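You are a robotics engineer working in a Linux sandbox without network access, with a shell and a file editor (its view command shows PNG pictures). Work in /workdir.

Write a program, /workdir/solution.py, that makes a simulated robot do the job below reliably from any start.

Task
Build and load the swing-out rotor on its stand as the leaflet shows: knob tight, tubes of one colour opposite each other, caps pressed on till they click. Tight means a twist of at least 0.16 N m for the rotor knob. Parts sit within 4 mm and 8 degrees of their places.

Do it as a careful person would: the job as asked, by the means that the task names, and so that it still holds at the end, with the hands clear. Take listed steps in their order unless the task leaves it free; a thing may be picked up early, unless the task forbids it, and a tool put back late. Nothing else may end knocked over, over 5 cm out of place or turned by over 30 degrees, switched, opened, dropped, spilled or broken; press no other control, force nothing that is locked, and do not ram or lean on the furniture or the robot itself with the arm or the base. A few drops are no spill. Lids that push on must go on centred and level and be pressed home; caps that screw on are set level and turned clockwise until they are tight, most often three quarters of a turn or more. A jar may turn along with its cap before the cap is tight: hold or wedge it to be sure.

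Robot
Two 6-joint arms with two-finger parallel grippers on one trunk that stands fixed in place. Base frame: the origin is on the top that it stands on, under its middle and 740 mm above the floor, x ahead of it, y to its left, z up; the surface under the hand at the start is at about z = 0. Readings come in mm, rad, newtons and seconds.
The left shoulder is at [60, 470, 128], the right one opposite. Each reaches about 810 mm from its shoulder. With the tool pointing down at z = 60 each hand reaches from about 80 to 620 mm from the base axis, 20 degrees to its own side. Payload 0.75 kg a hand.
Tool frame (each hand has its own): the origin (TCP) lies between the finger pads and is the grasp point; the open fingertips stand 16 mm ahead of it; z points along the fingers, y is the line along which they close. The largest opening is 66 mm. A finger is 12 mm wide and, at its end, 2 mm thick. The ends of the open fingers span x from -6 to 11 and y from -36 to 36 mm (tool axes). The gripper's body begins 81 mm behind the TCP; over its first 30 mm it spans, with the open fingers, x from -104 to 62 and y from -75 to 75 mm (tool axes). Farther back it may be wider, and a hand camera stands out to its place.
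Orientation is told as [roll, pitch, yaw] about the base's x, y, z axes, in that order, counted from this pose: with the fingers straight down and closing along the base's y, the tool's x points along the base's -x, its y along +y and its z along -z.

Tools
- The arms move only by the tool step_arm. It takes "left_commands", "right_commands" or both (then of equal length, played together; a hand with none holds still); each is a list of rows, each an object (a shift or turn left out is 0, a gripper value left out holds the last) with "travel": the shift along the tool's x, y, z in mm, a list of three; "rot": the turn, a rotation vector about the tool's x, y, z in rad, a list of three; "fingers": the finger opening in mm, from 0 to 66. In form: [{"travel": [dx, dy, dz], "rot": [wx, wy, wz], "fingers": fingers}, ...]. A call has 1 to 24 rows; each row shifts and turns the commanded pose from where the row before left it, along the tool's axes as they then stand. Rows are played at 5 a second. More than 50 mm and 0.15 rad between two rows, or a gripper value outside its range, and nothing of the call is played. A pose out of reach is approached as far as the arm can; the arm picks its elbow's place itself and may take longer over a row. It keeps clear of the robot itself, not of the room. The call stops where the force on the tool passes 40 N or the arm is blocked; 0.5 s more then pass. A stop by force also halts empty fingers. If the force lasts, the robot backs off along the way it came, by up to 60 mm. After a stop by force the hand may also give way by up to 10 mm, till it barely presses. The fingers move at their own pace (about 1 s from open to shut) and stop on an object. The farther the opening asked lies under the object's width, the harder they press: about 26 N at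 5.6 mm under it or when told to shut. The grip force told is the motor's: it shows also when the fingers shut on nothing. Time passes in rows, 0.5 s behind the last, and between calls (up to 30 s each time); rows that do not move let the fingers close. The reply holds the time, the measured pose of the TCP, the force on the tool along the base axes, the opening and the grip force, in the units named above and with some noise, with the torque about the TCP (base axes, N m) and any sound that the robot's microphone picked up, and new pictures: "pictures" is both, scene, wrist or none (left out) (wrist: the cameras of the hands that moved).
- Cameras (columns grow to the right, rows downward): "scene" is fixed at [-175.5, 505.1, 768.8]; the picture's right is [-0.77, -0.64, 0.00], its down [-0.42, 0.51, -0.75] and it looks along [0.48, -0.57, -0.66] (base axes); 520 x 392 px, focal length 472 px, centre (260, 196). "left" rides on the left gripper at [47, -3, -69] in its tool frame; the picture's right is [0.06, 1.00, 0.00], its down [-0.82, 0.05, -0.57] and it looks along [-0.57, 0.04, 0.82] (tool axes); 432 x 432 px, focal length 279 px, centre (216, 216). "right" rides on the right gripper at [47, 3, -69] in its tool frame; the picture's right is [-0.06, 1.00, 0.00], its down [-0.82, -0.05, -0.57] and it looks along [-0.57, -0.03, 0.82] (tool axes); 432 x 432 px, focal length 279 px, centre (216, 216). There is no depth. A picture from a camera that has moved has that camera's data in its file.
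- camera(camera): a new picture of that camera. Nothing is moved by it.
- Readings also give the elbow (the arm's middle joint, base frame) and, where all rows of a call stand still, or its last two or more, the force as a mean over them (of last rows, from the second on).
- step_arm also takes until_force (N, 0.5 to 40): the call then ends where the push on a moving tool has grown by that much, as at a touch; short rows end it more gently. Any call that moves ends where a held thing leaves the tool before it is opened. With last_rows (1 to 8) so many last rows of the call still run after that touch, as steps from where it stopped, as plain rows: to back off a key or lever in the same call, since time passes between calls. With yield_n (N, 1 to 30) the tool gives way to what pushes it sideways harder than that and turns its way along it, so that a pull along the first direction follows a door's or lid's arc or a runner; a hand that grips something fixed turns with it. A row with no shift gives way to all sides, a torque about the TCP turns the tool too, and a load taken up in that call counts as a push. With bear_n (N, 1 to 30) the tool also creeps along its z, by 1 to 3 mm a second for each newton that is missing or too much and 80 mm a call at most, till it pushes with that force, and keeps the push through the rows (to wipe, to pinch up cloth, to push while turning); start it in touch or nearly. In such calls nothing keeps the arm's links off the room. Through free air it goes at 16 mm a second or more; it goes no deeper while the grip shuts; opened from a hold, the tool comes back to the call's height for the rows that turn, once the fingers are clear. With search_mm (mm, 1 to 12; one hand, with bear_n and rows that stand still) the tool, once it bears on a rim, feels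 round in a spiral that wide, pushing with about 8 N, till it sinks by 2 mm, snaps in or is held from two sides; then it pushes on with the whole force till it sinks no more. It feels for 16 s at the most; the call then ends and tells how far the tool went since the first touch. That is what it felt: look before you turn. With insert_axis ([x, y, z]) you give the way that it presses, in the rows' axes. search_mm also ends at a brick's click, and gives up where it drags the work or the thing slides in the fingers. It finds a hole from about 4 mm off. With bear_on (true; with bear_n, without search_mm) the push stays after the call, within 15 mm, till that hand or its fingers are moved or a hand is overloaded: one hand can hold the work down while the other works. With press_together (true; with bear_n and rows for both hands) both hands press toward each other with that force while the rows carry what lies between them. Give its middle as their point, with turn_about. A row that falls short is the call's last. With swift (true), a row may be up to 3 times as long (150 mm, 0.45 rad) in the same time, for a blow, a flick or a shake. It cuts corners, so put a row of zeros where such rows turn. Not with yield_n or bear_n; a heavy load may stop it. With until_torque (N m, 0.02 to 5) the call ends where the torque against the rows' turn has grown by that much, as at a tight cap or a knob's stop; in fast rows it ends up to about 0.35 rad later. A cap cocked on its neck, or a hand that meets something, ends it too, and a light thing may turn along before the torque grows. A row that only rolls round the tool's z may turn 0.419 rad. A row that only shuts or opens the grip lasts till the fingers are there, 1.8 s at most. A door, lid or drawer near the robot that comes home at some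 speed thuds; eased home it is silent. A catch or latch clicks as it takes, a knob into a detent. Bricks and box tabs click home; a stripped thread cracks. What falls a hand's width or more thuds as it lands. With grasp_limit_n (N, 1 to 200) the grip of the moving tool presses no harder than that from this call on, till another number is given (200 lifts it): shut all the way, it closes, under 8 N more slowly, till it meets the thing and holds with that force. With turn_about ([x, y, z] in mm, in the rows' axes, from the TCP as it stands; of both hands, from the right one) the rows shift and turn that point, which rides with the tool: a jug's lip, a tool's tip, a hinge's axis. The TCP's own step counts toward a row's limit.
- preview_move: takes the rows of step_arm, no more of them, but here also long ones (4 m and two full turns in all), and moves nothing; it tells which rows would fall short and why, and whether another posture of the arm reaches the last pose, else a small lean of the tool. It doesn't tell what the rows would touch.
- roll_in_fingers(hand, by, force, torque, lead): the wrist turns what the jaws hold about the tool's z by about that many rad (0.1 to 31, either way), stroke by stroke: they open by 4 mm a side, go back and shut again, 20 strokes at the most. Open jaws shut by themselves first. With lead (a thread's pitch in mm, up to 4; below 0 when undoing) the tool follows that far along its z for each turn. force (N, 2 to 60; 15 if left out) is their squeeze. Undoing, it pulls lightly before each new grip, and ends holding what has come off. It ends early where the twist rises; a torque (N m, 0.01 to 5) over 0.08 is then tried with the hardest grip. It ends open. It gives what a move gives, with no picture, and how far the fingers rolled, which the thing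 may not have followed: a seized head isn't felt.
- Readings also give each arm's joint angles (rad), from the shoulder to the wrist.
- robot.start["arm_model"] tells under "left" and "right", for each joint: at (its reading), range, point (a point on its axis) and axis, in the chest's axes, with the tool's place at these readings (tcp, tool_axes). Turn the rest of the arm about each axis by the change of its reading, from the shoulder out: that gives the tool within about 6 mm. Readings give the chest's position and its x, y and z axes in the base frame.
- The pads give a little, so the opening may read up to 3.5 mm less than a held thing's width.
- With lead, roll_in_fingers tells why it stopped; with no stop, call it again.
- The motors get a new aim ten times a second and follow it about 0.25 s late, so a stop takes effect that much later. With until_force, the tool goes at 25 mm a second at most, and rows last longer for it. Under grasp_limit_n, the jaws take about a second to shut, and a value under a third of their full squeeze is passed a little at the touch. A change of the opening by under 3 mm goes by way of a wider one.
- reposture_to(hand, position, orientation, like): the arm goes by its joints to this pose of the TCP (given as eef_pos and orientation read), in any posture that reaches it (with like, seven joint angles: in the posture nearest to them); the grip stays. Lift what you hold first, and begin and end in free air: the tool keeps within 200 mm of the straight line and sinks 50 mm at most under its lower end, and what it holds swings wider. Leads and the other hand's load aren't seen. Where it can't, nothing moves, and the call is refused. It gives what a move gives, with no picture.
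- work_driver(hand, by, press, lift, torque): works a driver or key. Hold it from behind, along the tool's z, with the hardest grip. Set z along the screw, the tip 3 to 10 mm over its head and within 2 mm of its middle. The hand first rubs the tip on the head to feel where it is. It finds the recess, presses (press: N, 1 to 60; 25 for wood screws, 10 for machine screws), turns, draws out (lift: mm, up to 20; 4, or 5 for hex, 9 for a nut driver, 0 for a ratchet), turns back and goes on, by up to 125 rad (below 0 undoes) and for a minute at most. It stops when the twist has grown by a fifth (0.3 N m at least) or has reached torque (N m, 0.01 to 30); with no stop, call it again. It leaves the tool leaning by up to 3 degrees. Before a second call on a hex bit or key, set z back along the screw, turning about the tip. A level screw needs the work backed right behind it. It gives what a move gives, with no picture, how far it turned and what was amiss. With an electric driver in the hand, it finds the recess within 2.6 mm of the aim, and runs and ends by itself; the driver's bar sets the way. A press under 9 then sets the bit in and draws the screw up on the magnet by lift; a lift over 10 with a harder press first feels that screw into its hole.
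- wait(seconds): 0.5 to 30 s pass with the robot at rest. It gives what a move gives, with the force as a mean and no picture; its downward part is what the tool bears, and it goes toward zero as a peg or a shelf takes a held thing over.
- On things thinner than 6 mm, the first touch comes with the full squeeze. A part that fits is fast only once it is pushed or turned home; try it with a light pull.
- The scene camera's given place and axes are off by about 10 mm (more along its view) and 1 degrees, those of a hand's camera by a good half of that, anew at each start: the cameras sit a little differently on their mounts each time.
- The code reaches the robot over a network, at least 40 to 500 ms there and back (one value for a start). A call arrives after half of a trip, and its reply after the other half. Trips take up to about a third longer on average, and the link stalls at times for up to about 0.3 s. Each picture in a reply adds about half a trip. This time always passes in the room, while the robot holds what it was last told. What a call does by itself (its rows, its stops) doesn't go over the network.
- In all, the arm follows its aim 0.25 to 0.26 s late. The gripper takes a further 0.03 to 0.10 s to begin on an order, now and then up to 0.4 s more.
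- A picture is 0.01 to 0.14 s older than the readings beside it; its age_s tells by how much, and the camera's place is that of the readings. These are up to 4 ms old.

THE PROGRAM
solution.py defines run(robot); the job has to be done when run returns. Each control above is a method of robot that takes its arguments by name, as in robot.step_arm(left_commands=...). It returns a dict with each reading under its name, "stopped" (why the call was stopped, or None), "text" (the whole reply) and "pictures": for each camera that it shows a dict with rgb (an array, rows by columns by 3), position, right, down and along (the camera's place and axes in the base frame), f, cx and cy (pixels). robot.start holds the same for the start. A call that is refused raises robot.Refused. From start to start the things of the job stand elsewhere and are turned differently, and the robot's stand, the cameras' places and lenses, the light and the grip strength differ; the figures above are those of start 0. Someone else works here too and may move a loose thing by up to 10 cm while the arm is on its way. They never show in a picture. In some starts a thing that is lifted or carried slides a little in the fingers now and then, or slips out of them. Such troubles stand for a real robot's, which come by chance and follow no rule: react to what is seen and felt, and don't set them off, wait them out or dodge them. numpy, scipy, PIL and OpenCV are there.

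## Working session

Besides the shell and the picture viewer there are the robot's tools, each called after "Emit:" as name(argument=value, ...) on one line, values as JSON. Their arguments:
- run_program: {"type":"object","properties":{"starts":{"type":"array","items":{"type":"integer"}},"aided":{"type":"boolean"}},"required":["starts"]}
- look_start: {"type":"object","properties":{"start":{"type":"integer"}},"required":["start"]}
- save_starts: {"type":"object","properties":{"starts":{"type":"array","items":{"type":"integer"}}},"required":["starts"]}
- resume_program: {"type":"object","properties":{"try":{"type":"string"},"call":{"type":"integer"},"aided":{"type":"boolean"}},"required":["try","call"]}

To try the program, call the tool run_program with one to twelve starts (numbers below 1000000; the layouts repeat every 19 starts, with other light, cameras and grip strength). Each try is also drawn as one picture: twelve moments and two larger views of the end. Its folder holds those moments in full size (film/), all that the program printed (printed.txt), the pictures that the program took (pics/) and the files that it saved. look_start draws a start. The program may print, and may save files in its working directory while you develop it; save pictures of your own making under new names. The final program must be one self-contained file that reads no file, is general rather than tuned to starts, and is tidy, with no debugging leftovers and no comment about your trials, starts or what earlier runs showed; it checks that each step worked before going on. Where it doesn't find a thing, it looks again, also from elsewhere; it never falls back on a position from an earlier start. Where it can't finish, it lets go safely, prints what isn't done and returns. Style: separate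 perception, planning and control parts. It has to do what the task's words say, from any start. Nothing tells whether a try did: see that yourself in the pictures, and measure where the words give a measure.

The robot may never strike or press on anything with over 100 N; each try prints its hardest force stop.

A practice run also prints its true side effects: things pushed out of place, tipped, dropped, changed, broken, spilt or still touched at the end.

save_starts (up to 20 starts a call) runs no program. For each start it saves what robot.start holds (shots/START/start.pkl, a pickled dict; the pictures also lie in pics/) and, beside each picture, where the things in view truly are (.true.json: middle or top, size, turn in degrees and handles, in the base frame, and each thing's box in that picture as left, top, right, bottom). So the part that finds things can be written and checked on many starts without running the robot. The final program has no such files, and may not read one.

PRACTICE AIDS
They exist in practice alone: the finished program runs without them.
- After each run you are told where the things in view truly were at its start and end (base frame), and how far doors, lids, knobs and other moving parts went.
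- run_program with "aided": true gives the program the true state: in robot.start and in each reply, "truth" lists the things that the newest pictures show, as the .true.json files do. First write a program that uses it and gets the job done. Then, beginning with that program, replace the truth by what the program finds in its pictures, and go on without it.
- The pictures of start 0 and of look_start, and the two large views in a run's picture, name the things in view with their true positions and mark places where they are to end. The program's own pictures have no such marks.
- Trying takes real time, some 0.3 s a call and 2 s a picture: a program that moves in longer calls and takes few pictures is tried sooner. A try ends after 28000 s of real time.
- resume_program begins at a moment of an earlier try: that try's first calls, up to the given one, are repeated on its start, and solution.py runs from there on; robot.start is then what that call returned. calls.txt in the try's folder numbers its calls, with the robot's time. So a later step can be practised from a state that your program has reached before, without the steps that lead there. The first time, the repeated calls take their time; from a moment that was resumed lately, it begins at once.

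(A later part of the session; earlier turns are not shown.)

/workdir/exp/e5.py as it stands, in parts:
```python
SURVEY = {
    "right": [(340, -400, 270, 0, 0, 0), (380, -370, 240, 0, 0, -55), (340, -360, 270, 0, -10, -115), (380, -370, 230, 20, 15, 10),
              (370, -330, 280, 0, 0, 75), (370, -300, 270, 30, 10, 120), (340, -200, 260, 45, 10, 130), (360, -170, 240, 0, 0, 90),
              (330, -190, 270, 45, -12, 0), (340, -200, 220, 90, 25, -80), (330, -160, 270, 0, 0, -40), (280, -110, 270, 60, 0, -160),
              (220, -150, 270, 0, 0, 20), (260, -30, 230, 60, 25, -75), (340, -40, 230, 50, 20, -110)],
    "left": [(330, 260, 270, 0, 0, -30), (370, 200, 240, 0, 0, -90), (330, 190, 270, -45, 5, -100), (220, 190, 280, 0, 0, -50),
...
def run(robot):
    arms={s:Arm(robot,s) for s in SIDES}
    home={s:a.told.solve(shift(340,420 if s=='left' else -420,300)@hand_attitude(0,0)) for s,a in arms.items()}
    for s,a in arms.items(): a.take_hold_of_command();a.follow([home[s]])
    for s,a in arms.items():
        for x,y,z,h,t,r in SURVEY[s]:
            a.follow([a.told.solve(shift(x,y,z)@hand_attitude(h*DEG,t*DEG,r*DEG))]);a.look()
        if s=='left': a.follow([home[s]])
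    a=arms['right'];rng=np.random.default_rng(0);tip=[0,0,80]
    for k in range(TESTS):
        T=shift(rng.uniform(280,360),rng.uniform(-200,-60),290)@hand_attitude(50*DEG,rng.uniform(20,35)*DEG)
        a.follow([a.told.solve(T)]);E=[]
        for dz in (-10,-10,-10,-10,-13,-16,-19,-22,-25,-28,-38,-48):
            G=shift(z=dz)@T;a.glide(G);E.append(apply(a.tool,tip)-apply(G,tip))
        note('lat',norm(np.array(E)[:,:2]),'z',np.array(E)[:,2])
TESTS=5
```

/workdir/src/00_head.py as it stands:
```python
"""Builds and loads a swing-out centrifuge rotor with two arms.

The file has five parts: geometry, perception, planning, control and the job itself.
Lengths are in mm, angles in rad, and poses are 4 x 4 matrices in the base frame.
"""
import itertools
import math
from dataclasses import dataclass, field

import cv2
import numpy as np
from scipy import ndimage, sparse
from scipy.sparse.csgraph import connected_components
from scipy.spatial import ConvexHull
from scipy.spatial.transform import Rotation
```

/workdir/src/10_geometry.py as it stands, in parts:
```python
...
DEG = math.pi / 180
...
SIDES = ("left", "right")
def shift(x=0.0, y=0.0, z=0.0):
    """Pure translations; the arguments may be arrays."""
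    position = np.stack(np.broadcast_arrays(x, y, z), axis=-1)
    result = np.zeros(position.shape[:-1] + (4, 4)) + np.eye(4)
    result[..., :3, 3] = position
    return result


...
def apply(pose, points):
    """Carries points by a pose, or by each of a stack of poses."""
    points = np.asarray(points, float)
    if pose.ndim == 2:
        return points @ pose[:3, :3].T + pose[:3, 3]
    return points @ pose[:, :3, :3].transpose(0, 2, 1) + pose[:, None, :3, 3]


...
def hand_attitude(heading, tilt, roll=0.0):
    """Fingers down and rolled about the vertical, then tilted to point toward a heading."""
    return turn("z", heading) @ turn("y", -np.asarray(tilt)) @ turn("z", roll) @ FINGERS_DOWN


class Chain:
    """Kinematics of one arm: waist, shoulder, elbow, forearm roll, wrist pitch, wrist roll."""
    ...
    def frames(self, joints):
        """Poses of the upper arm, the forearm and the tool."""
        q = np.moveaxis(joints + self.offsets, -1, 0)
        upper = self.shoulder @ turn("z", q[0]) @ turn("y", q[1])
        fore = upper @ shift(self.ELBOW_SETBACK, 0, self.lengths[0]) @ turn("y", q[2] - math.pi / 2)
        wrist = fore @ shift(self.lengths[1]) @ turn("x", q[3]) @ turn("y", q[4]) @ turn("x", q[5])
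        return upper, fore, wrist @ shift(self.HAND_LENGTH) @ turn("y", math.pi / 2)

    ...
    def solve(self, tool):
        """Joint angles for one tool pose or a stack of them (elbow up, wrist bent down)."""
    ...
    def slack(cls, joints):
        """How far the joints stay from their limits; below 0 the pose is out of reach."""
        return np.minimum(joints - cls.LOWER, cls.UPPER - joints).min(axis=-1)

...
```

```bash
cd /workdir; cat > /tmp/chk.py <<'E'
for f in ('00_head','10_geometry','30_calibration'): exec(open(f'src/{f}.py').read())
exec(open('exp/e5.py').read())
np.set_printoptions(suppress=True,linewidth=200)
for s in SIDES:
    c=Chain(shift(60,470 if s=='left' else -470,127.9))
    for x,y,z,h,t,r in SURVEY[s]:
        q=c.solve(shift(x,y,z)@hand_attitude(h*DEG,t*DEG,r*DEG));u=c.frames(q)[0]
        print(s,(x,y,z,h,t,r),q.round(2),round(Chain.slack(q),2),apply(u,[[-12,52,290],[-12,-52,290]])[:,1].min().round())
E
python - <<'E'
import re
s=open('exp/e5.py').read()
s=s.replace('''[(340, -400, 270, 0, 0, 0), (380, -370, 240, 0, 0, -55), (340, -360, 270, 0, -10, -115), (380, -370, 230, 20, 15, 10),
              (370, -330, 280, 0, 0, 75), (370, -300, 270, 30, 10, 120), (340, -200, 260, 45, 10, 130), (360, -170, 240, 0, 0, 90),
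              (330, -190, 270, 45, -12, 0), (340, -200, 220, 90, 25, -80),''','''[(370, -420, 270, 0, 0, 0), (380, -390, 240, 0, 0, -55), (350, -370, 270, 0, -14, -115), (390, -410, 230, 10, 15, 10),
              (380, -300, 280, 0, -3, 75), (380, -240, 270, 30, 8, 120), (340, -180, 260, 45, 10, 130), (360, -170, 240, 0, 0, 90),
              (330, -190, 270, 45, -12, 0), (350, -170, 220, 90, 22, -80),''')
s=s.replace("for k in range(TESTS):","for k in range(TESTS if int(abs(robot.start['left_eef_pos'][0])*10)%4==0 else 0):")
open('exp/e5.py','w').write(s)
E
python /tmp/chk.py; cat src/00_head.py src/10_geometry.py src/30_calibration.py src/60_control.py exp/e5.py dev/shim.py > solution.py
```

```text
left (330, 260, 270, 0, 0, -30) [-0.66 -0.05  1.49  0.    1.7  -0.14] 0.42 445.0
left (370, 200, 240, 0, 0, -90) [-0.72  0.18  1.3  -0.    1.66  0.85] 0.46 404.0
left (330, 190, 270, -45, 5, -100) [-0.8   0.05  1.37  0.    1.63  1.73] 0.49 432.0
left (220, 190, 280, 0, 0, -50) [-1.05 -0.11  1.52  0.    1.73 -0.18] 0.39 482.0
left (200, 90, 270, 0, 0, 10) [-1.22  0.17  1.21  0.    1.76 -1.39] 0.36 416.0
left (330, 70, 250, 0, 0, 50) [-0.98  0.5   0.78  0.    1.86 -1.85] 0.26 335.0
left (350, 60, 230, -55, 25, 50) [-0.95  0.2   1.37 -0.    1.14 -0.87] 0.92 403.0
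left (310, 80, 260, 0, -10, -20) [-0.94  0.51  0.73 -0.15  2.   -0.65] 0.12 333.0
left (330, 60, 230, -70, 25, 0) [-0.94  0.17  1.41 -0.13  1.14  0.31] 0.92 409.0
left (240, 30, 270, -70, 5, -30) [-1.18  0.4   0.88 -0.    1.78  0.56] 0.34 357.0
left (280, -60, 240, -65, 30, 100) [-1.19  0.42  1.04  0.03  1.17 -1.8 ] 0.71 352.0
left (260, 100, 220, 0, 25, -30) [-1.27  0.1   1.54  0.42  1.38 -0.8 ] 0.74 439.0
right (370, -420, 270, 0, 0, 0) [ 0.16 -0.14  1.59 -0.    1.69  0.16] 0.43 -530.0
right (380, -390, 240, 0, 0, -55) [ 0.24 -0.1   1.64 -0.    1.6   1.2 ] 0.52 -530.0
right (350, -370, 270, 0, -14, -115) [ 0.29 -0.02  1.47  0.07  1.92  2.31] 0.2 -525.0
right (390, -410, 230, 10, 15, 10) [ 0.18 -0.25  1.85 -0.    1.27 -0.17] 0.85 -536.0
right (380, -300, 280, 0, -3, 75) [ 0.48  0.06  1.33  0.02  1.8  -0.83] 0.32 -514.0
right (380, -240, 270, 30, 8, 120) [ 0.63  0.03  1.4  -0.01  1.57 -1.99] 0.55 -513.0
right (340, -180, 260, 45, 10, 130) [ 0.8   0.04  1.43 -0.    1.5  -2.25] 0.62 -507.0
right (360, -170, 240, 0, 0, 90) [ 0.79  0.23  1.23  0.    1.68 -0.79] 0.44 -468.0
right (330, -190, 270, 45, -12, 0) [0.8  0.27 1.08 0.   2.   0.02] 0.12 -459.0
right (350, -170, 220, 90, 22, -80) [0.66 0.03 1.61 0.31 1.27 0.43] 0.85 -513.0
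right (330, -160, 270, 0, 0, -40) [ 0.85  0.2   1.18 -0.    1.77  1.55] 0.35 -470.0
right (280, -110, 270, 60, 0, -160) [ 1.02  0.24  1.11 -0.    1.79  2.77] 0.2 -448.0
right (220, -150, 270, 0, 0, 20) [ 1.11  0.    1.43 -0.    1.71  0.76] 0.41 -503.0
right (260, -30, 230, 60, 25, -75) [ 1.16  0.14  1.46 -0.06  1.12  1.44] 0.9 -466.0
right (340, -40, 230, 50, 20, -110) [ 1.01  0.3   1.2  -0.05  1.3   2.06] 0.82 -434.0
```

Emit:
run_program(starts=[0,1,3,4,5,6,7,9,10,11], aided=true)

```text
start 0: the program ran to its end; ended at 129 s after 59 calls; force stops 0; side effects: none; picture: runs/007_start0/film.png
truly, at the start (base frame, mm): rotor middle [372.0, 229.0, 19.0], turned 86.0 degrees; brass collar middle [151.0, -215.0, 6.0], turned 15.0 degrees; rotor bucket middle [272.0, -359.0, 45.0], turned 0.0 degrees; tube adapter middle [559.0, -451.0, 50.0], turned 54.0 degrees; red sample tube middle [181.0, 251.0, 65.0], turned -69.0 degrees; rotor bucket middle [163.0, -43.0, 45.0], turned -141.0 degrees; tube adapter middle [380.0, -382.0, 50.0], turned -120.0 degrees; blue sample tube middle [211.0, 173.0, 65.0], turned -69.0 degrees; rotor bucket middle [418.0, -154.0, 45.0], turned -180.0 degrees; tube adapter middle [172.0, -347.0, 50.0], turned 158.0 degrees; red sample tube middle [196.0, 212.0, 65.0], turned -69.0 degrees; rotor bucket middle [332.0, -473.0, 45.0], turned 156.0 degrees; tube adapter middle [345.0, -298.0, 50.0], turned 108.0 degrees; blue sample tube middle [226.0, 133.0, 65.0], turned -69.0 degrees; rotor knob middle [237.0, -104.0, 14.0], turned -175.0 degrees; bucket cap middle [294.0, -175.0, 28.0], turned 21.0 degrees
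truly, at the end (base frame, mm): rotor middle [372.0, 229.0, 19.0], turned 86.0 degrees; brass collar middle [151.0, -215.0, 6.0], turned 15.0 degrees; rotor bucket middle [272.0, -359.0, 45.0], turned 0.0 degrees; tube adapter middle [559.0, -451.0, 50.0], turned 54.0 degrees; red sample tube middle [181.0, 251.0, 65.0], turned -69.0 degrees; rotor bucket middle [163.0, -43.0, 45.0], turned -141.0 degrees; tube adapter middle [380.0, -382.0, 50.0], turned -120.0 degrees; blue sample tube middle [211.0, 173.0, 65.0], turned -69.0 degrees; rotor bucket middle [418.0, -154.0, 45.0], turned -180.0 degrees; tube adapter middle [172.0, -347.0, 50.0], turned 158.0 degrees; red sample tube middle [196.0, 212.0, 65.0], turned -69.0 degrees; rotor bucket middle [332.0, -473.0, 45.0], turned 156.0 degrees; tube adapter middle [345.0, -298.0, 50.0], turned 108.0 degrees; blue sample tube middle [226.0, 133.0, 65.0], turned -69.0 degrees; rotor knob middle [237.0, -104.0, 14.0], turned -175.0 degrees; bucket cap middle [294.0, -175.0, 28.0], turned 21.0 degrees
real 63 cpu 3
...................................................................................................
...................................................................................................
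...................................................................................................
...................................................................................................
...................................................................................................
...................................................................................................
...................................................................................................
...................................................................................................
...................................................................................................
...................................................................................................
...................................................................................................
...................................................................................................
...................................................................................................
...................................................................................................
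...................................................................................................
...................................................................................................
...................................................................................................
...................................................................................................
...................................................................................................
...................................................................................................
...................................................................................................
...................................................................................................

start 1: the program ran to its end; ended at 117 s after 59 calls; force stops 0; side effects: none; picture: runs/007_start1/film.png
truly, at the start (base frame, mm): rotor middle [351.0, 187.0, 19.0], turned -91.0 degrees; brass collar middle [293.0, -293.0, 6.0], turned -20.0 degrees; rotor bucket middle [327.0, -227.0, 45.0], turned 92.0 degrees; tube adapter middle [315.0, -387.0, 50.0], turned -141.0 degrees; red sample tube middle [137.0, 208.0, 65.0], turned -64.0 degrees; rotor bucket middle [159.0, -66.0, 45.0], turned -64.0 degrees; tube adapter middle [435.0, -70.0, 50.0], turned -81.0 degrees; blue sample tube middle [174.0, 133.0, 65.0], turned -64.0 degrees; rotor bucket middle [242.0, -53.0, 45.0], turned -151.0 degrees; tube adapter middle [378.0, -304.0, 50.0], turned -171.0 degrees; red sample tube middle [156.0, 171.0, 65.0], turned -64.0 degrees; rotor bucket middle [398.0, 26.0, 45.0], turned 143.0 degrees; tube adapter middle [246.0, -179.0, 50.0], turned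 -95.0 degrees; blue sample tube middle [193.0, 95.0, 65.0], turned -64.0 degrees; rotor knob middle [75.0, -185.0, 14.0], turned 54.0 degrees; bucket cap middle [240.0, -384.0, 28.0], turned -180.0 degrees
truly, at the end (base frame, mm): rotor middle [351.0, 187.0, 19.0], turned -91.0 degrees; brass collar middle [293.0, -293.0, 6.0], turned -20.0 degrees; rotor bucket middle [327.0, -227.0, 45.0], turned 92.0 degrees; tube adapter middle [315.0, -387.0, 50.0], turned -141.0 degrees; red sample tube middle [137.0, 208.0, 65.0], turned -64.0 degrees; rotor bucket middle [159.0, -66.0, 45.0], turned -64.0 degrees; tube adapter middle [435.0, -70.0, 50.0], turned -81.0 degrees; blue sample tube middle [174.0, 133.0, 65.0], turned -64.0 degrees; rotor bucket middle [242.0, -53.0, 45.0], turned -151.0 degrees; tube adapter middle [378.0, -304.0, 50.0], turned -171.0 degrees; red sample tube middle [156.0, 171.0, 65.0], turned -64.0 degrees; rotor bucket middle [398.0, 26.0, 45.0], turned 143.0 degrees; tube adapter middle [246.0, -179.0, 50.0], turned -95.0 degrees; blue sample tube middle [193.0, 95.0, 65.0], turned -64.0 degrees; rotor knob middle [75.0, -185.0, 14.0], turned 54.0 degrees; bucket cap middle [240.0, -384.0, 28.0], turned -180.0 degrees
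real 56 cpu 4
...................................................................................................
...................................................................................................
...................................................................................................
...................................................................................................
...................................................................................................
...................................................................................................
...................................................................................................
...................................................................................................
...................................................................................................
...................................................................................................
...................................................................................................
...................................................................................................
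...................................................................................................
...................................................................................................
...................................................................................................
...................................................................................................
...................................................................................................
...................................................................................................
...................................................................................................
...................................................................................................
...................................................................................................
...................................................................................................

start 3: the program ran to its end; ended at 109 s after 59 calls; force stops 0; side effects: none; picture: runs/007_start3/film.png
truly, at the start (base frame, mm): rotor middle [416.0, 113.0, 19.0], turned 174.0 degrees; brass collar middle [163.0, -44.0, 6.0], turned -115.0 degrees; rotor bucket middle [318.0, -574.0, 45.0], turned -46.0 degrees; tube adapter middle [357.0, -215.0, 50.0], turned 84.0 degrees; red sample tube middle [218.0, 162.0, 65.0], turned -109.0 degrees; rotor bucket middle [105.0, -259.0, 45.0], turned 1.0 degrees; tube adapter middle [486.0, -322.0, 50.0], turned -64.0 degrees; blue sample tube middle [191.0, 83.0, 65.0], turned -109.0 degrees; rotor bucket middle [447.0, -74.0, 45.0], turned 141.0 degrees; tube adapter middle [472.0, -205.0, 50.0], turned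 160.0 degrees; red sample tube middle [204.0, 123.0, 65.0], turned -109.0 degrees; rotor bucket middle [258.0, -167.0, 45.0], turned 102.0 degrees; tube adapter middle [399.0, -298.0, 50.0], turned -19.0 degrees; blue sample tube middle [177.0, 43.0, 65.0], turned -109.0 degrees; rotor knob middle [173.0, -177.0, 14.0], turned -54.0 degrees; bucket cap middle [292.0, -386.0, 28.0], turned 136.0 degrees
truly, at the end (base frame, mm): rotor middle [416.0, 113.0, 19.0], turned 174.0 degrees; brass collar middle [163.0, -44.0, 6.0], turned -115.0 degrees; rotor bucket middle [318.0, -574.0, 45.0], turned -46.0 degrees; tube adapter middle [357.0, -215.0, 50.0], turned 84.0 degrees; red sample tube middle [218.0, 162.0, 65.0], turned -109.0 degrees; rotor bucket middle [105.0, -259.0, 45.0], turned 1.0 degrees; tube adapter middle [486.0, -322.0, 50.0], turned -64.0 degrees; blue sample tube middle [191.0, 83.0, 65.0], turned -109.0 degrees; rotor bucket middle [447.0, -74.0, 45.0], turned 141.0 degrees; tube adapter middle [472.0, -205.0, 50.0], turned 160.0 degrees; red sample tube middle [204.0, 123.0, 65.0], turned -109.0 degrees; rotor bucket middle [258.0, -167.0, 45.0], turned 102.0 degrees; tube adapter middle [399.0, -298.0, 50.0], turned -19.0 degrees; blue sample tube middle [177.0, 43.0, 65.0], turned -109.0 degrees; rotor knob middle [173.0, -177.0, 14.0], turned -54.0 degrees; bucket cap middle [292.0, -386.0, 28.0], turned 136.0 degrees
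real 55 cpu 3
...................................................................................................
...................................................................................................
...................................................................................................
...................................................................................................
...................................................................................................
...................................................................................................
...................................................................................................
...................................................................................................
...................................................................................................
...................................................................................................
...................................................................................................
...................................................................................................
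...................................................................................................
...................................................................................................
...................................................................................................
...................................................................................................
...................................................................................................
...................................................................................................
...................................................................................................
...................................................................................................
...................................................................................................
...................................................................................................

start 4: the program ran to its end; ended at 112 s after 59 calls; force stops 0; side effects: none; picture: runs/007_start4/film.png
truly, at the start (base frame, mm): rotor middle [311.0, 126.0, 19.0], turned -111.0 degrees; brass collar middle [111.0, -278.0, 6.0], turned -13.0 degrees; rotor bucket middle [235.0, -377.0, 45.0], turned 79.0 degrees; tube adapter middle [328.0, -499.0, 50.0], turned 144.0 degrees; red sample tube middle [105.0, 129.0, 65.0], turned -88.0 degrees; rotor bucket middle [199.0, -181.0, 19.0], turned 180.0 degrees; tube adapter middle [510.0, -480.0, 50.0], turned 22.0 degrees; blue sample tube middle [108.0, 45.0, 65.0], turned -88.0 degrees; rotor bucket middle [126.0, -183.0, 45.0], turned -83.0 degrees; tube adapter middle [255.0, -446.0, 50.0], turned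 -97.0 degrees; red sample tube middle [106.0, 87.0, 65.0], turned -88.0 degrees; rotor bucket middle [225.0, -57.0, 45.0], turned 128.0 degrees; tube adapter middle [372.0, -69.0, 50.0], turned 174.0 degrees; blue sample tube middle [109.0, 3.0, 65.0], turned -88.0 degrees; rotor knob middle [104.0, -105.0, 14.0], turned -47.0 degrees; bucket cap middle [251.0, -214.0, 28.0], turned 71.0 degrees
truly, at the end (base frame, mm): rotor middle [311.0, 126.0, 19.0], turned -111.0 degrees; brass collar middle [111.0, -278.0, 6.0], turned -13.0 degrees; rotor bucket middle [235.0, -377.0, 45.0], turned 79.0 degrees; tube adapter middle [328.0, -499.0, 50.0], turned 144.0 degrees; red sample tube middle [105.0, 129.0, 65.0], turned -88.0 degrees; rotor bucket middle [199.0, -181.0, 19.0], turned 180.0 degrees; tube adapter middle [510.0, -480.0, 50.0], turned 22.0 degrees; blue sample tube middle [108.0, 45.0, 65.0], turned -88.0 degrees; rotor bucket middle [126.0, -183.0, 45.0], turned -83.0 degrees; tube adapter middle [255.0, -446.0, 50.0], turned -97.0 degrees; red sample tube middle [106.0, 87.0, 65.0], turned -88.0 degrees; rotor bucket middle [225.0, -57.0, 45.0], turned 128.0 degrees; tube adapter middle [372.0, -69.0, 50.0], turned 174.0 degrees; blue sample tube middle [109.0, 3.0, 65.0], turned -88.0 degrees; rotor knob middle [104.0, -105.0, 14.0], turned -47.0 degrees; bucket cap middle [251.0, -214.0, 28.0], turned 71.0 degrees
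real 54 cpu 3
...................................................................................................
...................................................................................................
...................................................................................................
...................................................................................................
...................................................................................................
...................................................................................................
...................................................................................................
...................................................................................................
...................................................................................................
...................................................................................................
...................................................................................................
...................................................................................................
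...................................................................................................
...................................................................................................
...................................................................................................
...................................................................................................
...................................................................................................
...................................................................................................
...................................................................................................
...................................................................................................
...................................................................................................
...................................................................................................

start 5: the program ran to its end; ended at 112 s after 59 calls; force stops 0; side effects: none; picture: runs/007_start5/film.png
truly, at the start (base frame, mm): rotor middle [350.0, 176.0, 19.0], turned 83.0 degrees; brass collar middle [132.0, -323.0, 6.0], turned -74.0 degrees; rotor bucket middle [382.0, -253.0, 45.0], turned -30.0 degrees; tube adapter middle [216.0, -54.0, 50.0], turned 23.0 degrees; red sample tube middle [136.0, 146.0, 65.0], turned -59.0 degrees; rotor bucket middle [196.0, -143.0, 45.0], turned 96.0 degrees; tube adapter middle [615.0, -384.0, 50.0], turned 15.0 degrees; blue sample tube middle [179.0, 74.0, 65.0], turned -59.0 degrees; rotor bucket middle [410.0, -349.0, 45.0], turned -85.0 degrees; tube adapter middle [62.0, -274.0, 50.0], turned 126.0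 degrees; red sample tube middle [158.0, 110.0, 65.0], turned -59.0 degrees; rotor bucket middle [359.0, 3.0, 45.0], turned 105.0 degrees; tube adapter middle [497.0, -363.0, 50.0], turned 98.0 degrees; blue sample tube middle [201.0, 38.0, 65.0], turned -59.0 degrees; rotor knob middle [334.0, -362.0, 14.0], turned -71.0 degrees; bucket cap middle [204.0, -345.0, 28.0], turned -96.0 degrees
truly, at the end (base frame, mm): rotor middle [350.0, 176.0, 19.0], turned 83.0 degrees; brass collar middle [132.0, -323.0, 6.0], turned -74.0 degrees; rotor bucket middle [382.0, -253.0, 45.0], turned -30.0 degrees; tube adapter middle [216.0, -54.0, 50.0], turned 23.0 degrees; red sample tube middle [136.0, 146.0, 65.0], turned -59.0 degrees; rotor bucket middle [196.0, -143.0, 45.0], turned 96.0 degrees; tube adapter middle [615.0, -384.0, 50.0], turned 15.0 degrees; blue sample tube middle [179.0, 74.0, 65.0], turned -59.0 degrees; rotor bucket middle [410.0, -349.0, 45.0], turned -85.0 degrees; tube adapter middle [62.0, -274.0, 50.0], turned 126.0 degrees; red sample tube middle [158.0, 110.0, 65.0], turned -59.0 degrees; rotor bucket middle [359.0, 3.0, 45.0], turned 105.0 degrees; tube adapter middle [497.0, -363.0, 50.0], turned 98.0 degrees; blue sample tube middle [201.0, 38.0, 65.0], turned -59.0 degrees; rotor knob middle [334.0, -362.0, 14.0], turned -71.0 degrees; bucket cap middle [204.0, -345.0, 28.0], turned -96.0 degrees
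real 56 cpu 3
...................................................................................................
...................................................................................................
...................................................................................................
...................................................................................................
...................................................................................................
...................................................................................................
...................................................................................................
...................................................................................................
...................................................................................................
...................................................................................................
...................................................................................................
...................................................................................................
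...................................................................................................
...................................................................................................
...................................................................................................
...................................................................................................
...................................................................................................
...................................................................................................
...................................................................................................
...................................................................................................
...................................................................................................
...................................................................................................

start 6: the program ran to its end; ended at 118 s after 59 calls; force stops 0; side effects: none; picture: runs/007_start6/film.png
truly, at the start (base frame, mm): rotor middle [406.0, 133.0, 19.0], turned 92.0 degrees; brass collar middle [384.0, -398.0, 6.0], turned -62.0 degrees; rotor bucket middle [142.0, -136.0, 45.0], turned 50.0 degrees; tube adapter middle [211.0, -552.0, 50.0], turned -6.0 degrees; red sample tube middle [216.0, 147.0, 65.0], turned -128.0 degrees; rotor bucket middle [372.0, -61.0, 45.0], turned -134.0 degrees; tube adapter middle [162.0, -224.0, 50.0], turned 107.0 degrees; blue sample tube middle [165.0, 81.0, 65.0], turned -128.0 degrees; rotor bucket middle [423.0, -219.0, 45.0], turned -96.0 degrees; tube adapter middle [305.0, -27.0, 50.0], turned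 -7.0 degrees; red sample tube middle [191.0, 114.0, 65.0], turned -128.0 degrees; rotor bucket middle [249.0, -207.0, 45.0], turned 172.0 degrees; tube adapter middle [370.0, -472.0, 50.0], turned -137.0 degrees; blue sample tube middle [139.0, 48.0, 65.0], turned -128.0 degrees; rotor knob middle [451.0, -321.0, 14.0], turned -173.0 degrees; bucket cap middle [610.0, -402.0, 28.0], turned -75.0 degrees
truly, at the end (base frame, mm): rotor middle [406.0, 133.0, 19.0], turned 92.0 degrees; brass collar middle [384.0, -398.0, 6.0], turned -62.0 degrees; rotor bucket middle [142.0, -136.0, 45.0], turned 50.0 degrees; tube adapter middle [211.0, -552.0, 50.0], turned -6.0 degrees; red sample tube middle [216.0, 147.0, 65.0], turned -128.0 degrees; rotor bucket middle [372.0, -61.0, 45.0], turned -134.0 degrees; tube adapter middle [162.0, -224.0, 50.0], turned 107.0 degrees; blue sample tube middle [165.0, 81.0, 65.0], turned -128.0 degrees; rotor bucket middle [423.0, -219.0, 45.0], turned -96.0 degrees; tube adapter middle [305.0, -27.0, 50.0], turned -7.0 degrees; red sample tube middle [191.0, 114.0, 65.0], turned -128.0 degrees; rotor bucket middle [249.0, -207.0, 45.0], turned 172.0 degrees; tube adapter middle [370.0, -472.0, 50.0], turned -137.0 degrees; blue sample tube middle [139.0, 48.0, 65.0], turned -128.0 degrees; rotor knob middle [451.0, -321.0, 14.0], turned -173.0 degrees; bucket cap middle [610.0, -402.0, 28.0], turned -75.0 degrees
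real 57 cpu 3
...................................................................................................
...................................................................................................
...................................................................................................
...................................................................................................
...................................................................................................
...................................................................................................
...................................................................................................
...................................................................................................
...................................................................................................
...................................................................................................
...................................................................................................
...................................................................................................
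...................................................................................................
...................................................................................................
...................................................................................................
...................................................................................................
...................................................................................................
...................................................................................................
...................................................................................................
...................................................................................................
...................................................................................................
...................................................................................................

start 7: the program ran to its end; ended at 118 s after 59 calls; force stops 0; side effects: none; picture: runs/007_start7/film.png
truly, at the start (base frame, mm): rotor middle [431.0, 236.0, 19.0], turned 95.0 degrees; brass collar middle [334.0, -6.0, 6.0], turned 40.0 degrees; rotor bucket middle [142.0, -167.0, 45.0], turned -123.0 degrees; tube adapter middle [224.0, -232.0, 50.0], turned 33.0 degrees; red sample tube middle [208.0, 242.0, 65.0], turned -60.0 degrees; rotor bucket middle [217.0, 42.0, 45.0], turned -34.0 degrees; tube adapter middle [395.0, -244.0, 50.0], turned -138.0 degrees; blue sample tube middle [250.0, 169.0, 65.0], turned -60.0 degrees; rotor bucket middle [271.0, -99.0, 45.0], turned -74.0 degrees; tube adapter middle [350.0, -164.0, 50.0], turned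 -28.0 degrees; red sample tube middle [229.0, 206.0, 65.0], turned -60.0 degrees; rotor bucket middle [232.0, -169.0, 45.0], turned 97.0 degrees; tube adapter middle [318.0, -321.0, 50.0], turned 163.0 degrees; blue sample tube middle [270.0, 133.0, 65.0], turned -60.0 degrees; rotor knob middle [407.0, 25.0, 14.0], turned 123.0 degrees; bucket cap middle [291.0, -463.0, 28.0], turned 21.0 degrees
truly, at the end (base frame, mm): rotor middle [431.0, 236.0, 19.0], turned 95.0 degrees; brass collar middle [334.0, -6.0, 6.0], turned 40.0 degrees; rotor bucket middle [142.0, -167.0, 45.0], turned -123.0 degrees; tube adapter middle [224.0, -232.0, 50.0], turned 33.0 degrees; red sample tube middle [208.0, 242.0, 65.0], turned -60.0 degrees; rotor bucket middle [217.0, 42.0, 45.0], turned -34.0 degrees; tube adapter middle [395.0, -244.0, 50.0], turned -138.0 degrees; blue sample tube middle [250.0, 169.0, 65.0], turned -60.0 degrees; rotor bucket middle [271.0, -99.0, 45.0], turned -74.0 degrees; tube adapter middle [350.0, -164.0, 50.0], turned -28.0 degrees; red sample tube middle [229.0, 206.0, 65.0], turned -60.0 degrees; rotor bucket middle [232.0, -169.0, 45.0], turned 97.0 degrees; tube adapter middle [318.0, -321.0, 50.0], turned 163.0 degrees; blue sample tube middle [270.0, 133.0, 65.0], turned -60.0 degrees; rotor knob middle [407.0, 25.0, 14.0], turned 123.0 degrees; bucket cap middle [291.0, -463.0, 28.0], turned 21.0 degrees
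real 57 cpu 3
...................................................................................................
...................................................................................................
...................................................................................................
...................................................................................................
...................................................................................................
...................................................................................................
...................................................................................................
...................................................................................................
...................................................................................................
...................................................................................................
...................................................................................................
...................................................................................................
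...................................................................................................
...................................................................................................
...................................................................................................
...................................................................................................
...................................................................................................
...................................................................................................
...................................................................................................
...................................................................................................
...................................................................................................
...................................................................................................

start 9: the program ran to its end; ended at 116 s after 59 calls; force stops 0; side effects: none; picture: runs/007_start9/film.png
truly, at the start (base frame, mm): rotor middle [372.0, 141.0, 19.0], turned -5.0 degrees; brass collar middle [246.0, -101.0, 6.0], turned -109.0 degrees; rotor bucket middle [544.0, -528.0, 45.0], turned -70.0 degrees; tube adapter middle [267.0, -515.0, 50.0], turned -10.0 degrees; red sample tube middle [191.0, 116.0, 65.0], turned -114.0 degrees; rotor bucket middle [339.0, -28.0, 45.0], turned 31.0 degrees; tube adapter middle [68.0, -291.0, 50.0], turned -19.0 degrees; blue sample tube middle [157.0, 39.0, 65.0], turned -114.0 degrees; rotor bucket middle [335.0, -198.0, 45.0], turned 22.0 degrees; tube adapter middle [175.0, -354.0, 14.0], turned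 104.0 degrees; red sample tube middle [174.0, 78.0, 65.0], turned -114.0 degrees; rotor bucket middle [371.0, -367.0, 45.0], turned -96.0 degrees; tube adapter middle [182.0, -413.0, 50.0], turned -144.0 degrees; blue sample tube middle [140.0, 1.0, 65.0], turned -114.0 degrees; rotor knob middle [454.0, -67.0, 14.0], turned -106.0 degrees; bucket cap middle [416.0, -536.0, 28.0], turned 56.0 degrees
truly, at the end (base frame, mm): rotor middle [372.0, 141.0, 19.0], turned -5.0 degrees; brass collar middle [246.0, -101.0, 6.0], turned -109.0 degrees; rotor bucket middle [544.0, -528.0, 45.0], turned -70.0 degrees; tube adapter middle [267.0, -515.0, 50.0], turned -10.0 degrees; red sample tube middle [191.0, 116.0, 65.0], turned -114.0 degrees; rotor bucket middle [339.0, -28.0, 45.0], turned 31.0 degrees; tube adapter middle [68.0, -291.0, 50.0], turned -19.0 degrees; blue sample tube middle [157.0, 39.0, 65.0], turned -114.0 degrees; rotor bucket middle [335.0, -198.0, 45.0], turned 22.0 degrees; tube adapter middle [175.0, -354.0, 14.0], turned 104.0 degrees; red sample tube middle [174.0, 78.0, 65.0], turned -114.0 degrees; rotor bucket middle [371.0, -367.0, 45.0], turned -96.0 degrees; tube adapter middle [182.0, -413.0, 50.0], turned -144.0 degrees; blue sample tube middle [140.0, 1.0, 65.0], turned -114.0 degrees; rotor knob middle [454.0, -67.0, 14.0], turned -106.0 degrees; bucket cap middle [416.0, -536.0, 28.0], turned 56.0 degrees
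real 57 cpu 3
...................................................................................................
...................................................................................................
...................................................................................................
...................................................................................................
...................................................................................................
...................................................................................................
...................................................................................................
...................................................................................................
...................................................................................................
...................................................................................................
...................................................................................................
...................................................................................................
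...................................................................................................
...................................................................................................
...................................................................................................
...................................................................................................
...................................................................................................
...................................................................................................
...................................................................................................
...................................................................................................
...................................................................................................
...................................................................................................

start 10: the program ran to its end; ended at 109 s after 59 calls; force stops 0; side effects: none; picture: runs/007_start10/film.png
truly, at the start (base frame, mm): rotor middle [414.0, 173.0, 19.0], turned -88.0 degrees; brass collar middle [308.0, -6.0, 6.0], turned 4.0 degrees; rotor bucket middle [406.0, -6.0, 45.0], turned -35.0 degrees; tube adapter middle [222.0, -97.0, 50.0], turned 141.0 degrees; red sample tube middle [282.0, 202.0, 65.0], turned -119.0 degrees; rotor bucket middle [448.0, -346.0, 45.0], turned -117.0 degrees; tube adapter middle [231.0, -238.0, 50.0], turned 0.0 degrees; blue sample tube middle [241.0, 129.0, 65.0], turned -119.0 degrees; rotor bucket middle [379.0, -195.0, 45.0], turned -147.0 degrees; tube adapter middle [279.0, -375.0, 50.0], turned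 -8.0 degrees; red sample tube middle [262.0, 166.0, 65.0], turned -119.0 degrees; rotor bucket middle [441.0, -438.0, 45.0], turned 63.0 degrees; tube adapter middle [292.0, -282.0, 50.0], turned 168.0 degrees; blue sample tube middle [220.0, 93.0, 65.0], turned -119.0 degrees; rotor knob middle [474.0, -254.0, 14.0], turned 166.0 degrees; bucket cap middle [147.0, -281.0, 28.0], turned -73.0 degrees
truly, at the end (base frame, mm): rotor middle [414.0, 173.0, 19.0], turned -88.0 degrees; brass collar middle [308.0, -6.0, 6.0], turned 4.0 degrees; rotor bucket middle [406.0, -6.0, 45.0], turned -35.0 degrees; tube adapter middle [222.0, -97.0, 50.0], turned 141.0 degrees; red sample tube middle [282.0, 202.0, 65.0], turned -119.0 degrees; rotor bucket middle [448.0, -346.0, 45.0], turned -117.0 degrees; tube adapter middle [231.0, -238.0, 50.0], turned 0.0 degrees; blue sample tube middle [241.0, 129.0, 65.0], turned -119.0 degrees; rotor bucket middle [379.0, -195.0, 45.0], turned -147.0 degrees; tube adapter middle [279.0, -375.0, 50.0], turned -8.0 degrees; red sample tube middle [262.0, 166.0, 65.0], turned -119.0 degrees; rotor bucket middle [441.0, -438.0, 45.0], turned 63.0 degrees; tube adapter middle [292.0, -282.0, 50.0], turned 168.0 degrees; blue sample tube middle [220.0, 93.0, 65.0], turned -119.0 degrees; rotor knob middle [474.0, -254.0, 14.0], turned 166.0 degrees; bucket cap middle [147.0, -281.0, 28.0], turned -73.0 degrees
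real 57 cpu 3
...................................................................................................
...................................................................................................
...................................................................................................
...................................................................................................
...................................................................................................
...................................................................................................
...................................................................................................
...................................................................................................
...................................................................................................
...................................................................................................
...................................................................................................
...................................................................................................
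...................................................................................................
...................................................................................................
...................................................................................................
...................................................................................................
...................................................................................................
...................................................................................................
...................................................................................................
...................................................................................................
...................................................................................................
...................................................................................................

start 11: the program ran to its end; ended at 130 s after 59 calls; force stops 0; side effects: none; picture: runs/007_start11/film.png
truly, at the start (base frame, mm): rotor middle [410.0, 159.0, 19.0], turned -173.0 degrees; brass collar middle [262.0, -56.0, 6.0], turned -100.0 degrees; rotor bucket middle [169.0, -46.0, 45.0], turned 101.0 degrees; tube adapter middle [628.0, -386.0, 50.0], turned -107.0 degrees; red sample tube middle [263.0, 162.0, 65.0], turned -90.0 degrees; rotor bucket middle [329.0, -323.0, 45.0], turned -54.0 degrees; tube adapter middle [405.0, -349.0, 50.0], turned -19.0 degrees; blue sample tube middle [263.0, 78.0, 65.0], turned -90.0 degrees; rotor bucket middle [433.0, -30.0, 45.0], turned -154.0 degrees; tube adapter middle [389.0, -449.0, 50.0],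 turned 75.0 degrees; red sample tube middle [263.0, 120.0, 65.0], turned -90.0 degrees; rotor bucket middle [428.0, -210.0, 45.0], turned -136.0 degrees; tube adapter middle [209.0, -439.0, 50.0], turned 108.0 degrees; blue sample tube middle [263.0, 36.0, 65.0], turned -90.0 degrees; rotor knob middle [165.0, 61.0, 14.0], turned -60.0 degrees; bucket cap middle [299.0, -244.0, 28.0], turned -9.0 degrees
truly, at the end (base frame, mm): rotor middle [410.0, 159.0, 19.0], turned -173.0 degrees; brass collar middle [262.0, -56.0, 6.0], turned -100.0 degrees; rotor bucket middle [169.0, -46.0, 45.0], turned 101.0 degrees; tube adapter middle [628.0, -386.0, 50.0], turned -107.0 degrees; red sample tube middle [263.0, 162.0, 65.0], turned -90.0 degrees; rotor bucket middle [329.0, -323.0, 45.0], turned -54.0 degrees; tube adapter middle [405.0, -349.0, 50.0], turned -19.0 degrees; blue sample tube middle [263.0, 78.0, 65.0], turned -90.0 degrees; rotor bucket middle [433.0, -30.0, 45.0], turned -154.0 degrees; tube adapter middle [389.0, -449.0, 50.0], turned 75.0 degrees; red sample tube middle [263.0, 120.0, 65.0], turned -90.0 degrees; rotor bucket middle [428.0, -210.0, 45.0], turned -136.0 degrees; tube adapter middle [209.0, -439.0, 50.0], turned 108.0 degrees; blue sample tube middle [263.0, 36.0, 65.0], turned -90.0 degrees; rotor knob middle [165.0, 61.0, 14.0], turned -60.0 degrees; bucket cap middle [299.0, -244.0, 28.0], turned -9.0 degrees
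real 61 cpu 3
...................................................................................................
...................................................................................................
...................................................................................................
...................................................................................................
...................................................................................................
...................................................................................................
...................................................................................................
...................................................................................................
...................................................................................................
...................................................................................................
...................................................................................................
...................................................................................................
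...................................................................................................
...................................................................................................
...................................................................................................
...................................................................................................
...................................................................................................
...................................................................................................
...................................................................................................
...................................................................................................
...................................................................................................
...................................................................................................
```

```bash
cd /workdir; ls runs; for d in runs/007*; do echo $d; grep -v '^\.\.\.' $d/printed.txt | cut -c1-220 | head -12; done
```

```text
003_start2
004_start2
004_start8
005_start2
006_start2
007_start0
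007_start1
007_start10
007_start11
007_start3
007_start4
007_start5
007_start6
007_start7
007_start9
runs/007_start0
real 63 cpu 3

runs/007_start1
real 56 cpu 4

runs/007_start10
real 57 cpu 3

runs/007_start11
real 61 cpu 3

runs/007_start3
real 55 cpu 3

runs/007_start4
real 54 cpu 3

runs/007_start5
real 56 cpu 3

runs/007_start6
real 57 cpu 3

runs/007_start7
real 57 cpu 3

runs/007_start9
real 57 cpu 3
```

```bash
cd /workdir; sed -i "s/for k in range(TESTS if.*/for k in range(TESTS):/" exp/e5.py; sed -i "s/print(('.'\*99+'\\\\n')\*22)/print('.'*2100)/" dev/shim.py; tail -2 dev/shim.py; cat src/00_head.py src/10_geometry.py src/30_calibration.py src/60_control.py exp/e5.py dev/shim.py > solution.py
```

```text
    print('real',round(_time.time()-_T0),'cpu',round(_time.process_time()))
    print('.'*2100)
```

Emit:
run_program(starts=[2,8,12,13,14,15,16,17,18], aided=true)

```text
start 2: the program ran to its end; ended at 184 s after 124 calls; force stops 0; side effects: none; picture: runs/008_start2/film.png
truly, at the start (base frame, mm): rotor middle [413.0, 145.0, 19.0], turned -89.0 degrees; brass collar middle [288.0, -139.0, 6.0], turned -64.0 degrees; rotor bucket middle [230.0, -35.0, 45.0], turned 60.0 degrees; tube adapter middle [169.0, -313.0, 50.0], turned 90.0 degrees; red sample tube middle [200.0, 236.0, 65.0], turned -74.0 degrees; rotor bucket middle [362.0, -171.0, 45.0], turned 9.0 degrees; tube adapter middle [221.0, -113.0, 50.0], turned 51.0 degrees; blue sample tube middle [224.0, 155.0, 65.0], turned -74.0 degrees; rotor bucket middle [249.0, -221.0, 45.0], turned -113.0 degrees; tube adapter middle [429.0, -14.0, 50.0], turned 117.0 degrees; red sample tube middle [212.0, 195.0, 65.0], turned -74.0 degrees; rotor bucket middle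 [440.0, -500.0, 45.0], turned -122.0 degrees; tube adapter middle [512.0, -461.0, 50.0], turned -132.0 degrees; blue sample tube middle [235.0, 114.0, 65.0], turned -74.0 degrees; rotor knob middle [471.0, -127.0, 14.0], turned 99.0 degrees; bucket cap middle [428.0, -380.0, 28.0], turned 26.0 degrees
truly, at the end (base frame, mm): rotor middle [413.0, 145.0, 19.0], turned -89.0 degrees; brass collar middle [288.0, -139.0, 6.0], turned -64.0 degrees; rotor bucket middle [230.0, -35.0, 45.0], turned 60.0 degrees; tube adapter middle [169.0, -313.0, 50.0], turned 90.0 degrees; red sample tube middle [200.0, 236.0, 65.0], turned -74.0 degrees; rotor bucket middle [362.0, -171.0, 45.0], turned 9.0 degrees; tube adapter middle [221.0, -113.0, 50.0], turned 51.0 degrees; blue sample tube middle [224.0, 155.0, 65.0], turned -74.0 degrees; rotor bucket middle [249.0, -221.0, 45.0], turned -113.0 degrees; tube adapter middle [429.0, -14.0, 50.0], turned 117.0 degrees; red sample tube middle [212.0, 195.0, 65.0], turned -74.0 degrees; rotor bucket middle [440.0, -500.0, 45.0], turned -122.0 degrees; tube adapter middle [512.0, -461.0, 50.0], turned -132.0 degrees; blue sample tube middle [235.0, 114.0, 65.0], turned -74.0 degrees; rotor knob middle [471.0, -127.0, 14.0], turned 99.0 degrees; bucket cap middle [428.0, -380.0, 28.0], turned 26.0 degrees
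.25] z [ 0.44 -1.17  1.2   0.48 -0.99 -0.38  0.73  1.26  0.52 -0.59  2.88 -1.75]
[111 83s] lat [1.58 2.05 0.8  1.23 0.56 0.82 1.1  0.69 1.23 0.72 0.69 1.04] z [ 0.69  0.04 -0.81  1.61 -0.33 -0.74 -0.08  1.41 -1.33  0.51  1.79 -0.99]
[124 87s] lat [0.82 0.32 1.12 1.32 1.14 0.49 1.3  1.37 1.23 1.24 1.5  1.27] z [-0.47  2.13  2.03 -0.86 -2.15 -1.07 -0.84  0.35 -0.23  0.79 -1.54 -1.97]
real 87 cpu 4
.................................................................................................................................................................................................................................................................................................................................................................................................................................................................................................................................................................................................................................................................................................................................................................................................................................................................................................................................................................................................................................................................................................................................................................................................................................................................................................................................................................................................................................................................................................................................................................................................................................................................................................................................................................................................................................................................................................................................................................................................................................................................................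...................................................................................................

start 8: the program ran to its end; ended at 183 s after 124 calls; force stops 0; side effects: none; picture: runs/008_start8/film.png
truly, at the start (base frame, mm): rotor middle [289.0, 91.0, 19.0], turned 84.0 degrees; brass collar middle [226.0, -40.0, 6.0], turned -3.0 degrees; rotor bucket middle [374.0, -89.0, 45.0], turned -108.0 degrees; tube adapter middle [242.0, -288.0, 50.0], turned 25.0 degrees; red sample tube middle [48.0, 194.0, 65.0], turned -55.0 degrees; rotor bucket middle [115.0, -24.0, 45.0], turned 96.0 degrees; tube adapter middle [236.0, -409.0, 50.0], turned -151.0 degrees; blue sample tube middle [96.0, 125.0, 65.0], turned -55.0 degrees; rotor bucket middle [120.0, -267.0, 45.0], turned -129.0 degrees; tube adapter middle [218.0, -201.0, 50.0], turned 13.0 degrees; red sample tube middle [72.0, 160.0, 65.0], turned -55.0 degrees; rotor bucket middle [329.0, -299.0, 45.0], turned 31.0 degrees; tube adapter middle [230.0, -487.0, 50.0], turned -125.0 degrees; blue sample tube middle [120.0, 91.0, 65.0], turned -55.0 degrees; bucket cap middle [478.0, -347.0, 28.0], turned 156.0 degrees; bucket cap middle [340.0, -379.0, 28.0], turned 76.0 degrees
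truly, at the end (base frame, mm): rotor middle [289.0, 91.0, 19.0], turned 84.0 degrees; brass collar middle [226.0, -40.0, 6.0], turned -3.0 degrees; rotor bucket middle [374.0, -89.0, 45.0], turned -108.0 degrees; tube adapter middle [242.0, -288.0, 50.0], turned 25.0 degrees; red sample tube middle [48.0, 194.0, 65.0], turned -55.0 degrees; rotor bucket middle [115.0, -24.0, 45.0], turned 96.0 degrees; tube adapter middle [236.0, -409.0, 50.0], turned -151.0 degrees; blue sample tube middle [96.0, 125.0, 65.0], turned -55.0 degrees; rotor bucket middle [120.0, -267.0, 45.0], turned -129.0 degrees; tube adapter middle [218.0, -201.0, 50.0], turned 13.0 degrees; red sample tube middle [72.0, 160.0, 65.0], turned -55.0 degrees; rotor bucket middle [329.0, -299.0, 45.0], turned 31.0 degrees; tube adapter middle [230.0, -487.0, 50.0], turned -125.0 degrees; blue sample tube middle [120.0, 91.0, 65.0], turned -55.0 degrees; bucket cap middle [478.0, -347.0, 28.0], turned 156.0 degrees; bucket cap middle [340.0, -379.0, 28.0], turned 76.0 degrees
.39] z [-0.77 -1.25  0.74  0.73 -1.12  1.02  0.51  0.84 -0.12 -0.38  0.1  -0.58]
[111 87s] lat [0.72 1.21 0.73 0.52 0.74 1.33 0.87 0.18 1.66 0.8  0.58 0.21] z [ 2.   -0.2  -0.71 -0.25  0.19 -0.63 -0.53  0.13  1.1  -0.22  0.61 -2.06]
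[124 93s] lat [0.52 0.57 0.98 0.78 1.15 0.4  1.06 1.03 0.75 0.55 0.44 0.86] z [ 0.86 -0.26 -0.42  0.83 -0.27  0.71 -0.25 -0.05  0.14  0.15 -0.37 -0.56]
real 93 cpu 4
....................................................................................................................................................................................................................................................................................................................................................................................................................................................................................................................................................................................................................................................................................................................................................................................................................................................................................................................................................................................................................................................................................................................................................................................................................................................................................................................................................................................................................................................................................................................................................................................................................................................................................................................................................................................................................................................................................................................................................................................................................................................................................................................................................................................

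start 12: the program ran to its end; ended at 177 s after 124 calls; force stops 0; side effects: none; picture: runs/008_start12/film.png
truly, at the start (base frame, mm): rotor middle [414.0, 132.0, 19.0], turned -92.0 degrees; brass collar middle [137.0, 214.0, 6.0], turned 61.0 degrees; rotor bucket middle [374.0, -27.0, 45.0], turned 120.0 degrees; tube adapter middle [183.0, -57.0, 50.0], turned 108.0 degrees; red sample tube middle [265.0, 176.0, 65.0], turned -84.0 degrees; rotor bucket middle [394.0, -322.0, 45.0], turned 0.0 degrees; tube adapter middle [295.0, -241.0, 50.0], turned -154.0 degrees; blue sample tube middle [274.0, 93.0, 65.0], turned -84.0 degrees; rotor bucket middle [229.0, -455.0, 45.0], turned 168.0 degrees; tube adapter middle [181.0, -540.0, 50.0], turned -21.0 degrees; red sample tube middle [269.0, 135.0, 65.0], turned -84.0 degrees; rotor bucket middle [141.0, -255.0, 45.0], turned 30.0 degrees; tube adapter middle [212.0, -341.0, 50.0], turned -151.0 degrees; blue sample tube middle [279.0, 51.0, 65.0], turned -84.0 degrees; rotor knob middle [288.0, -126.0, 14.0], turned -14.0 degrees; bucket cap middle [356.0, -438.0, 28.0], turned -91.0 degrees
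truly, at the end (base frame, mm): rotor middle [414.0, 132.0, 19.0], turned -92.0 degrees; brass collar middle [137.0, 214.0, 6.0], turned 61.0 degrees; rotor bucket middle [374.0, -27.0, 45.0], turned 120.0 degrees; tube adapter middle [183.0, -57.0, 50.0], turned 108.0 degrees; red sample tube middle [265.0, 176.0, 65.0], turned -84.0 degrees; rotor bucket middle [394.0, -322.0, 45.0], turned 0.0 degrees; tube adapter middle [295.0, -241.0, 50.0], turned -154.0 degrees; blue sample tube middle [274.0, 93.0, 65.0], turned -84.0 degrees; rotor bucket middle [229.0, -455.0, 45.0], turned 168.0 degrees; tube adapter middle [181.0, -540.0, 50.0], turned -21.0 degrees; red sample tube middle [269.0, 135.0, 65.0], turned -84.0 degrees; rotor bucket middle [141.0, -255.0, 45.0], turned 30.0 degrees; tube adapter middle [212.0, -341.0, 50.0], turned -151.0 degrees; blue sample tube middle [279.0, 51.0, 65.0], turned -84.0 degrees; rotor knob middle [288.0, -126.0, 14.0], turned -14.0 degrees; bucket cap middle [356.0, -438.0, 28.0], turned -91.0 degrees
.52] z [ 1.    0.13 -0.42  0.93 -0.65  0.17  0.2  -2.37 -0.18  2.51 -0.08  1.09]
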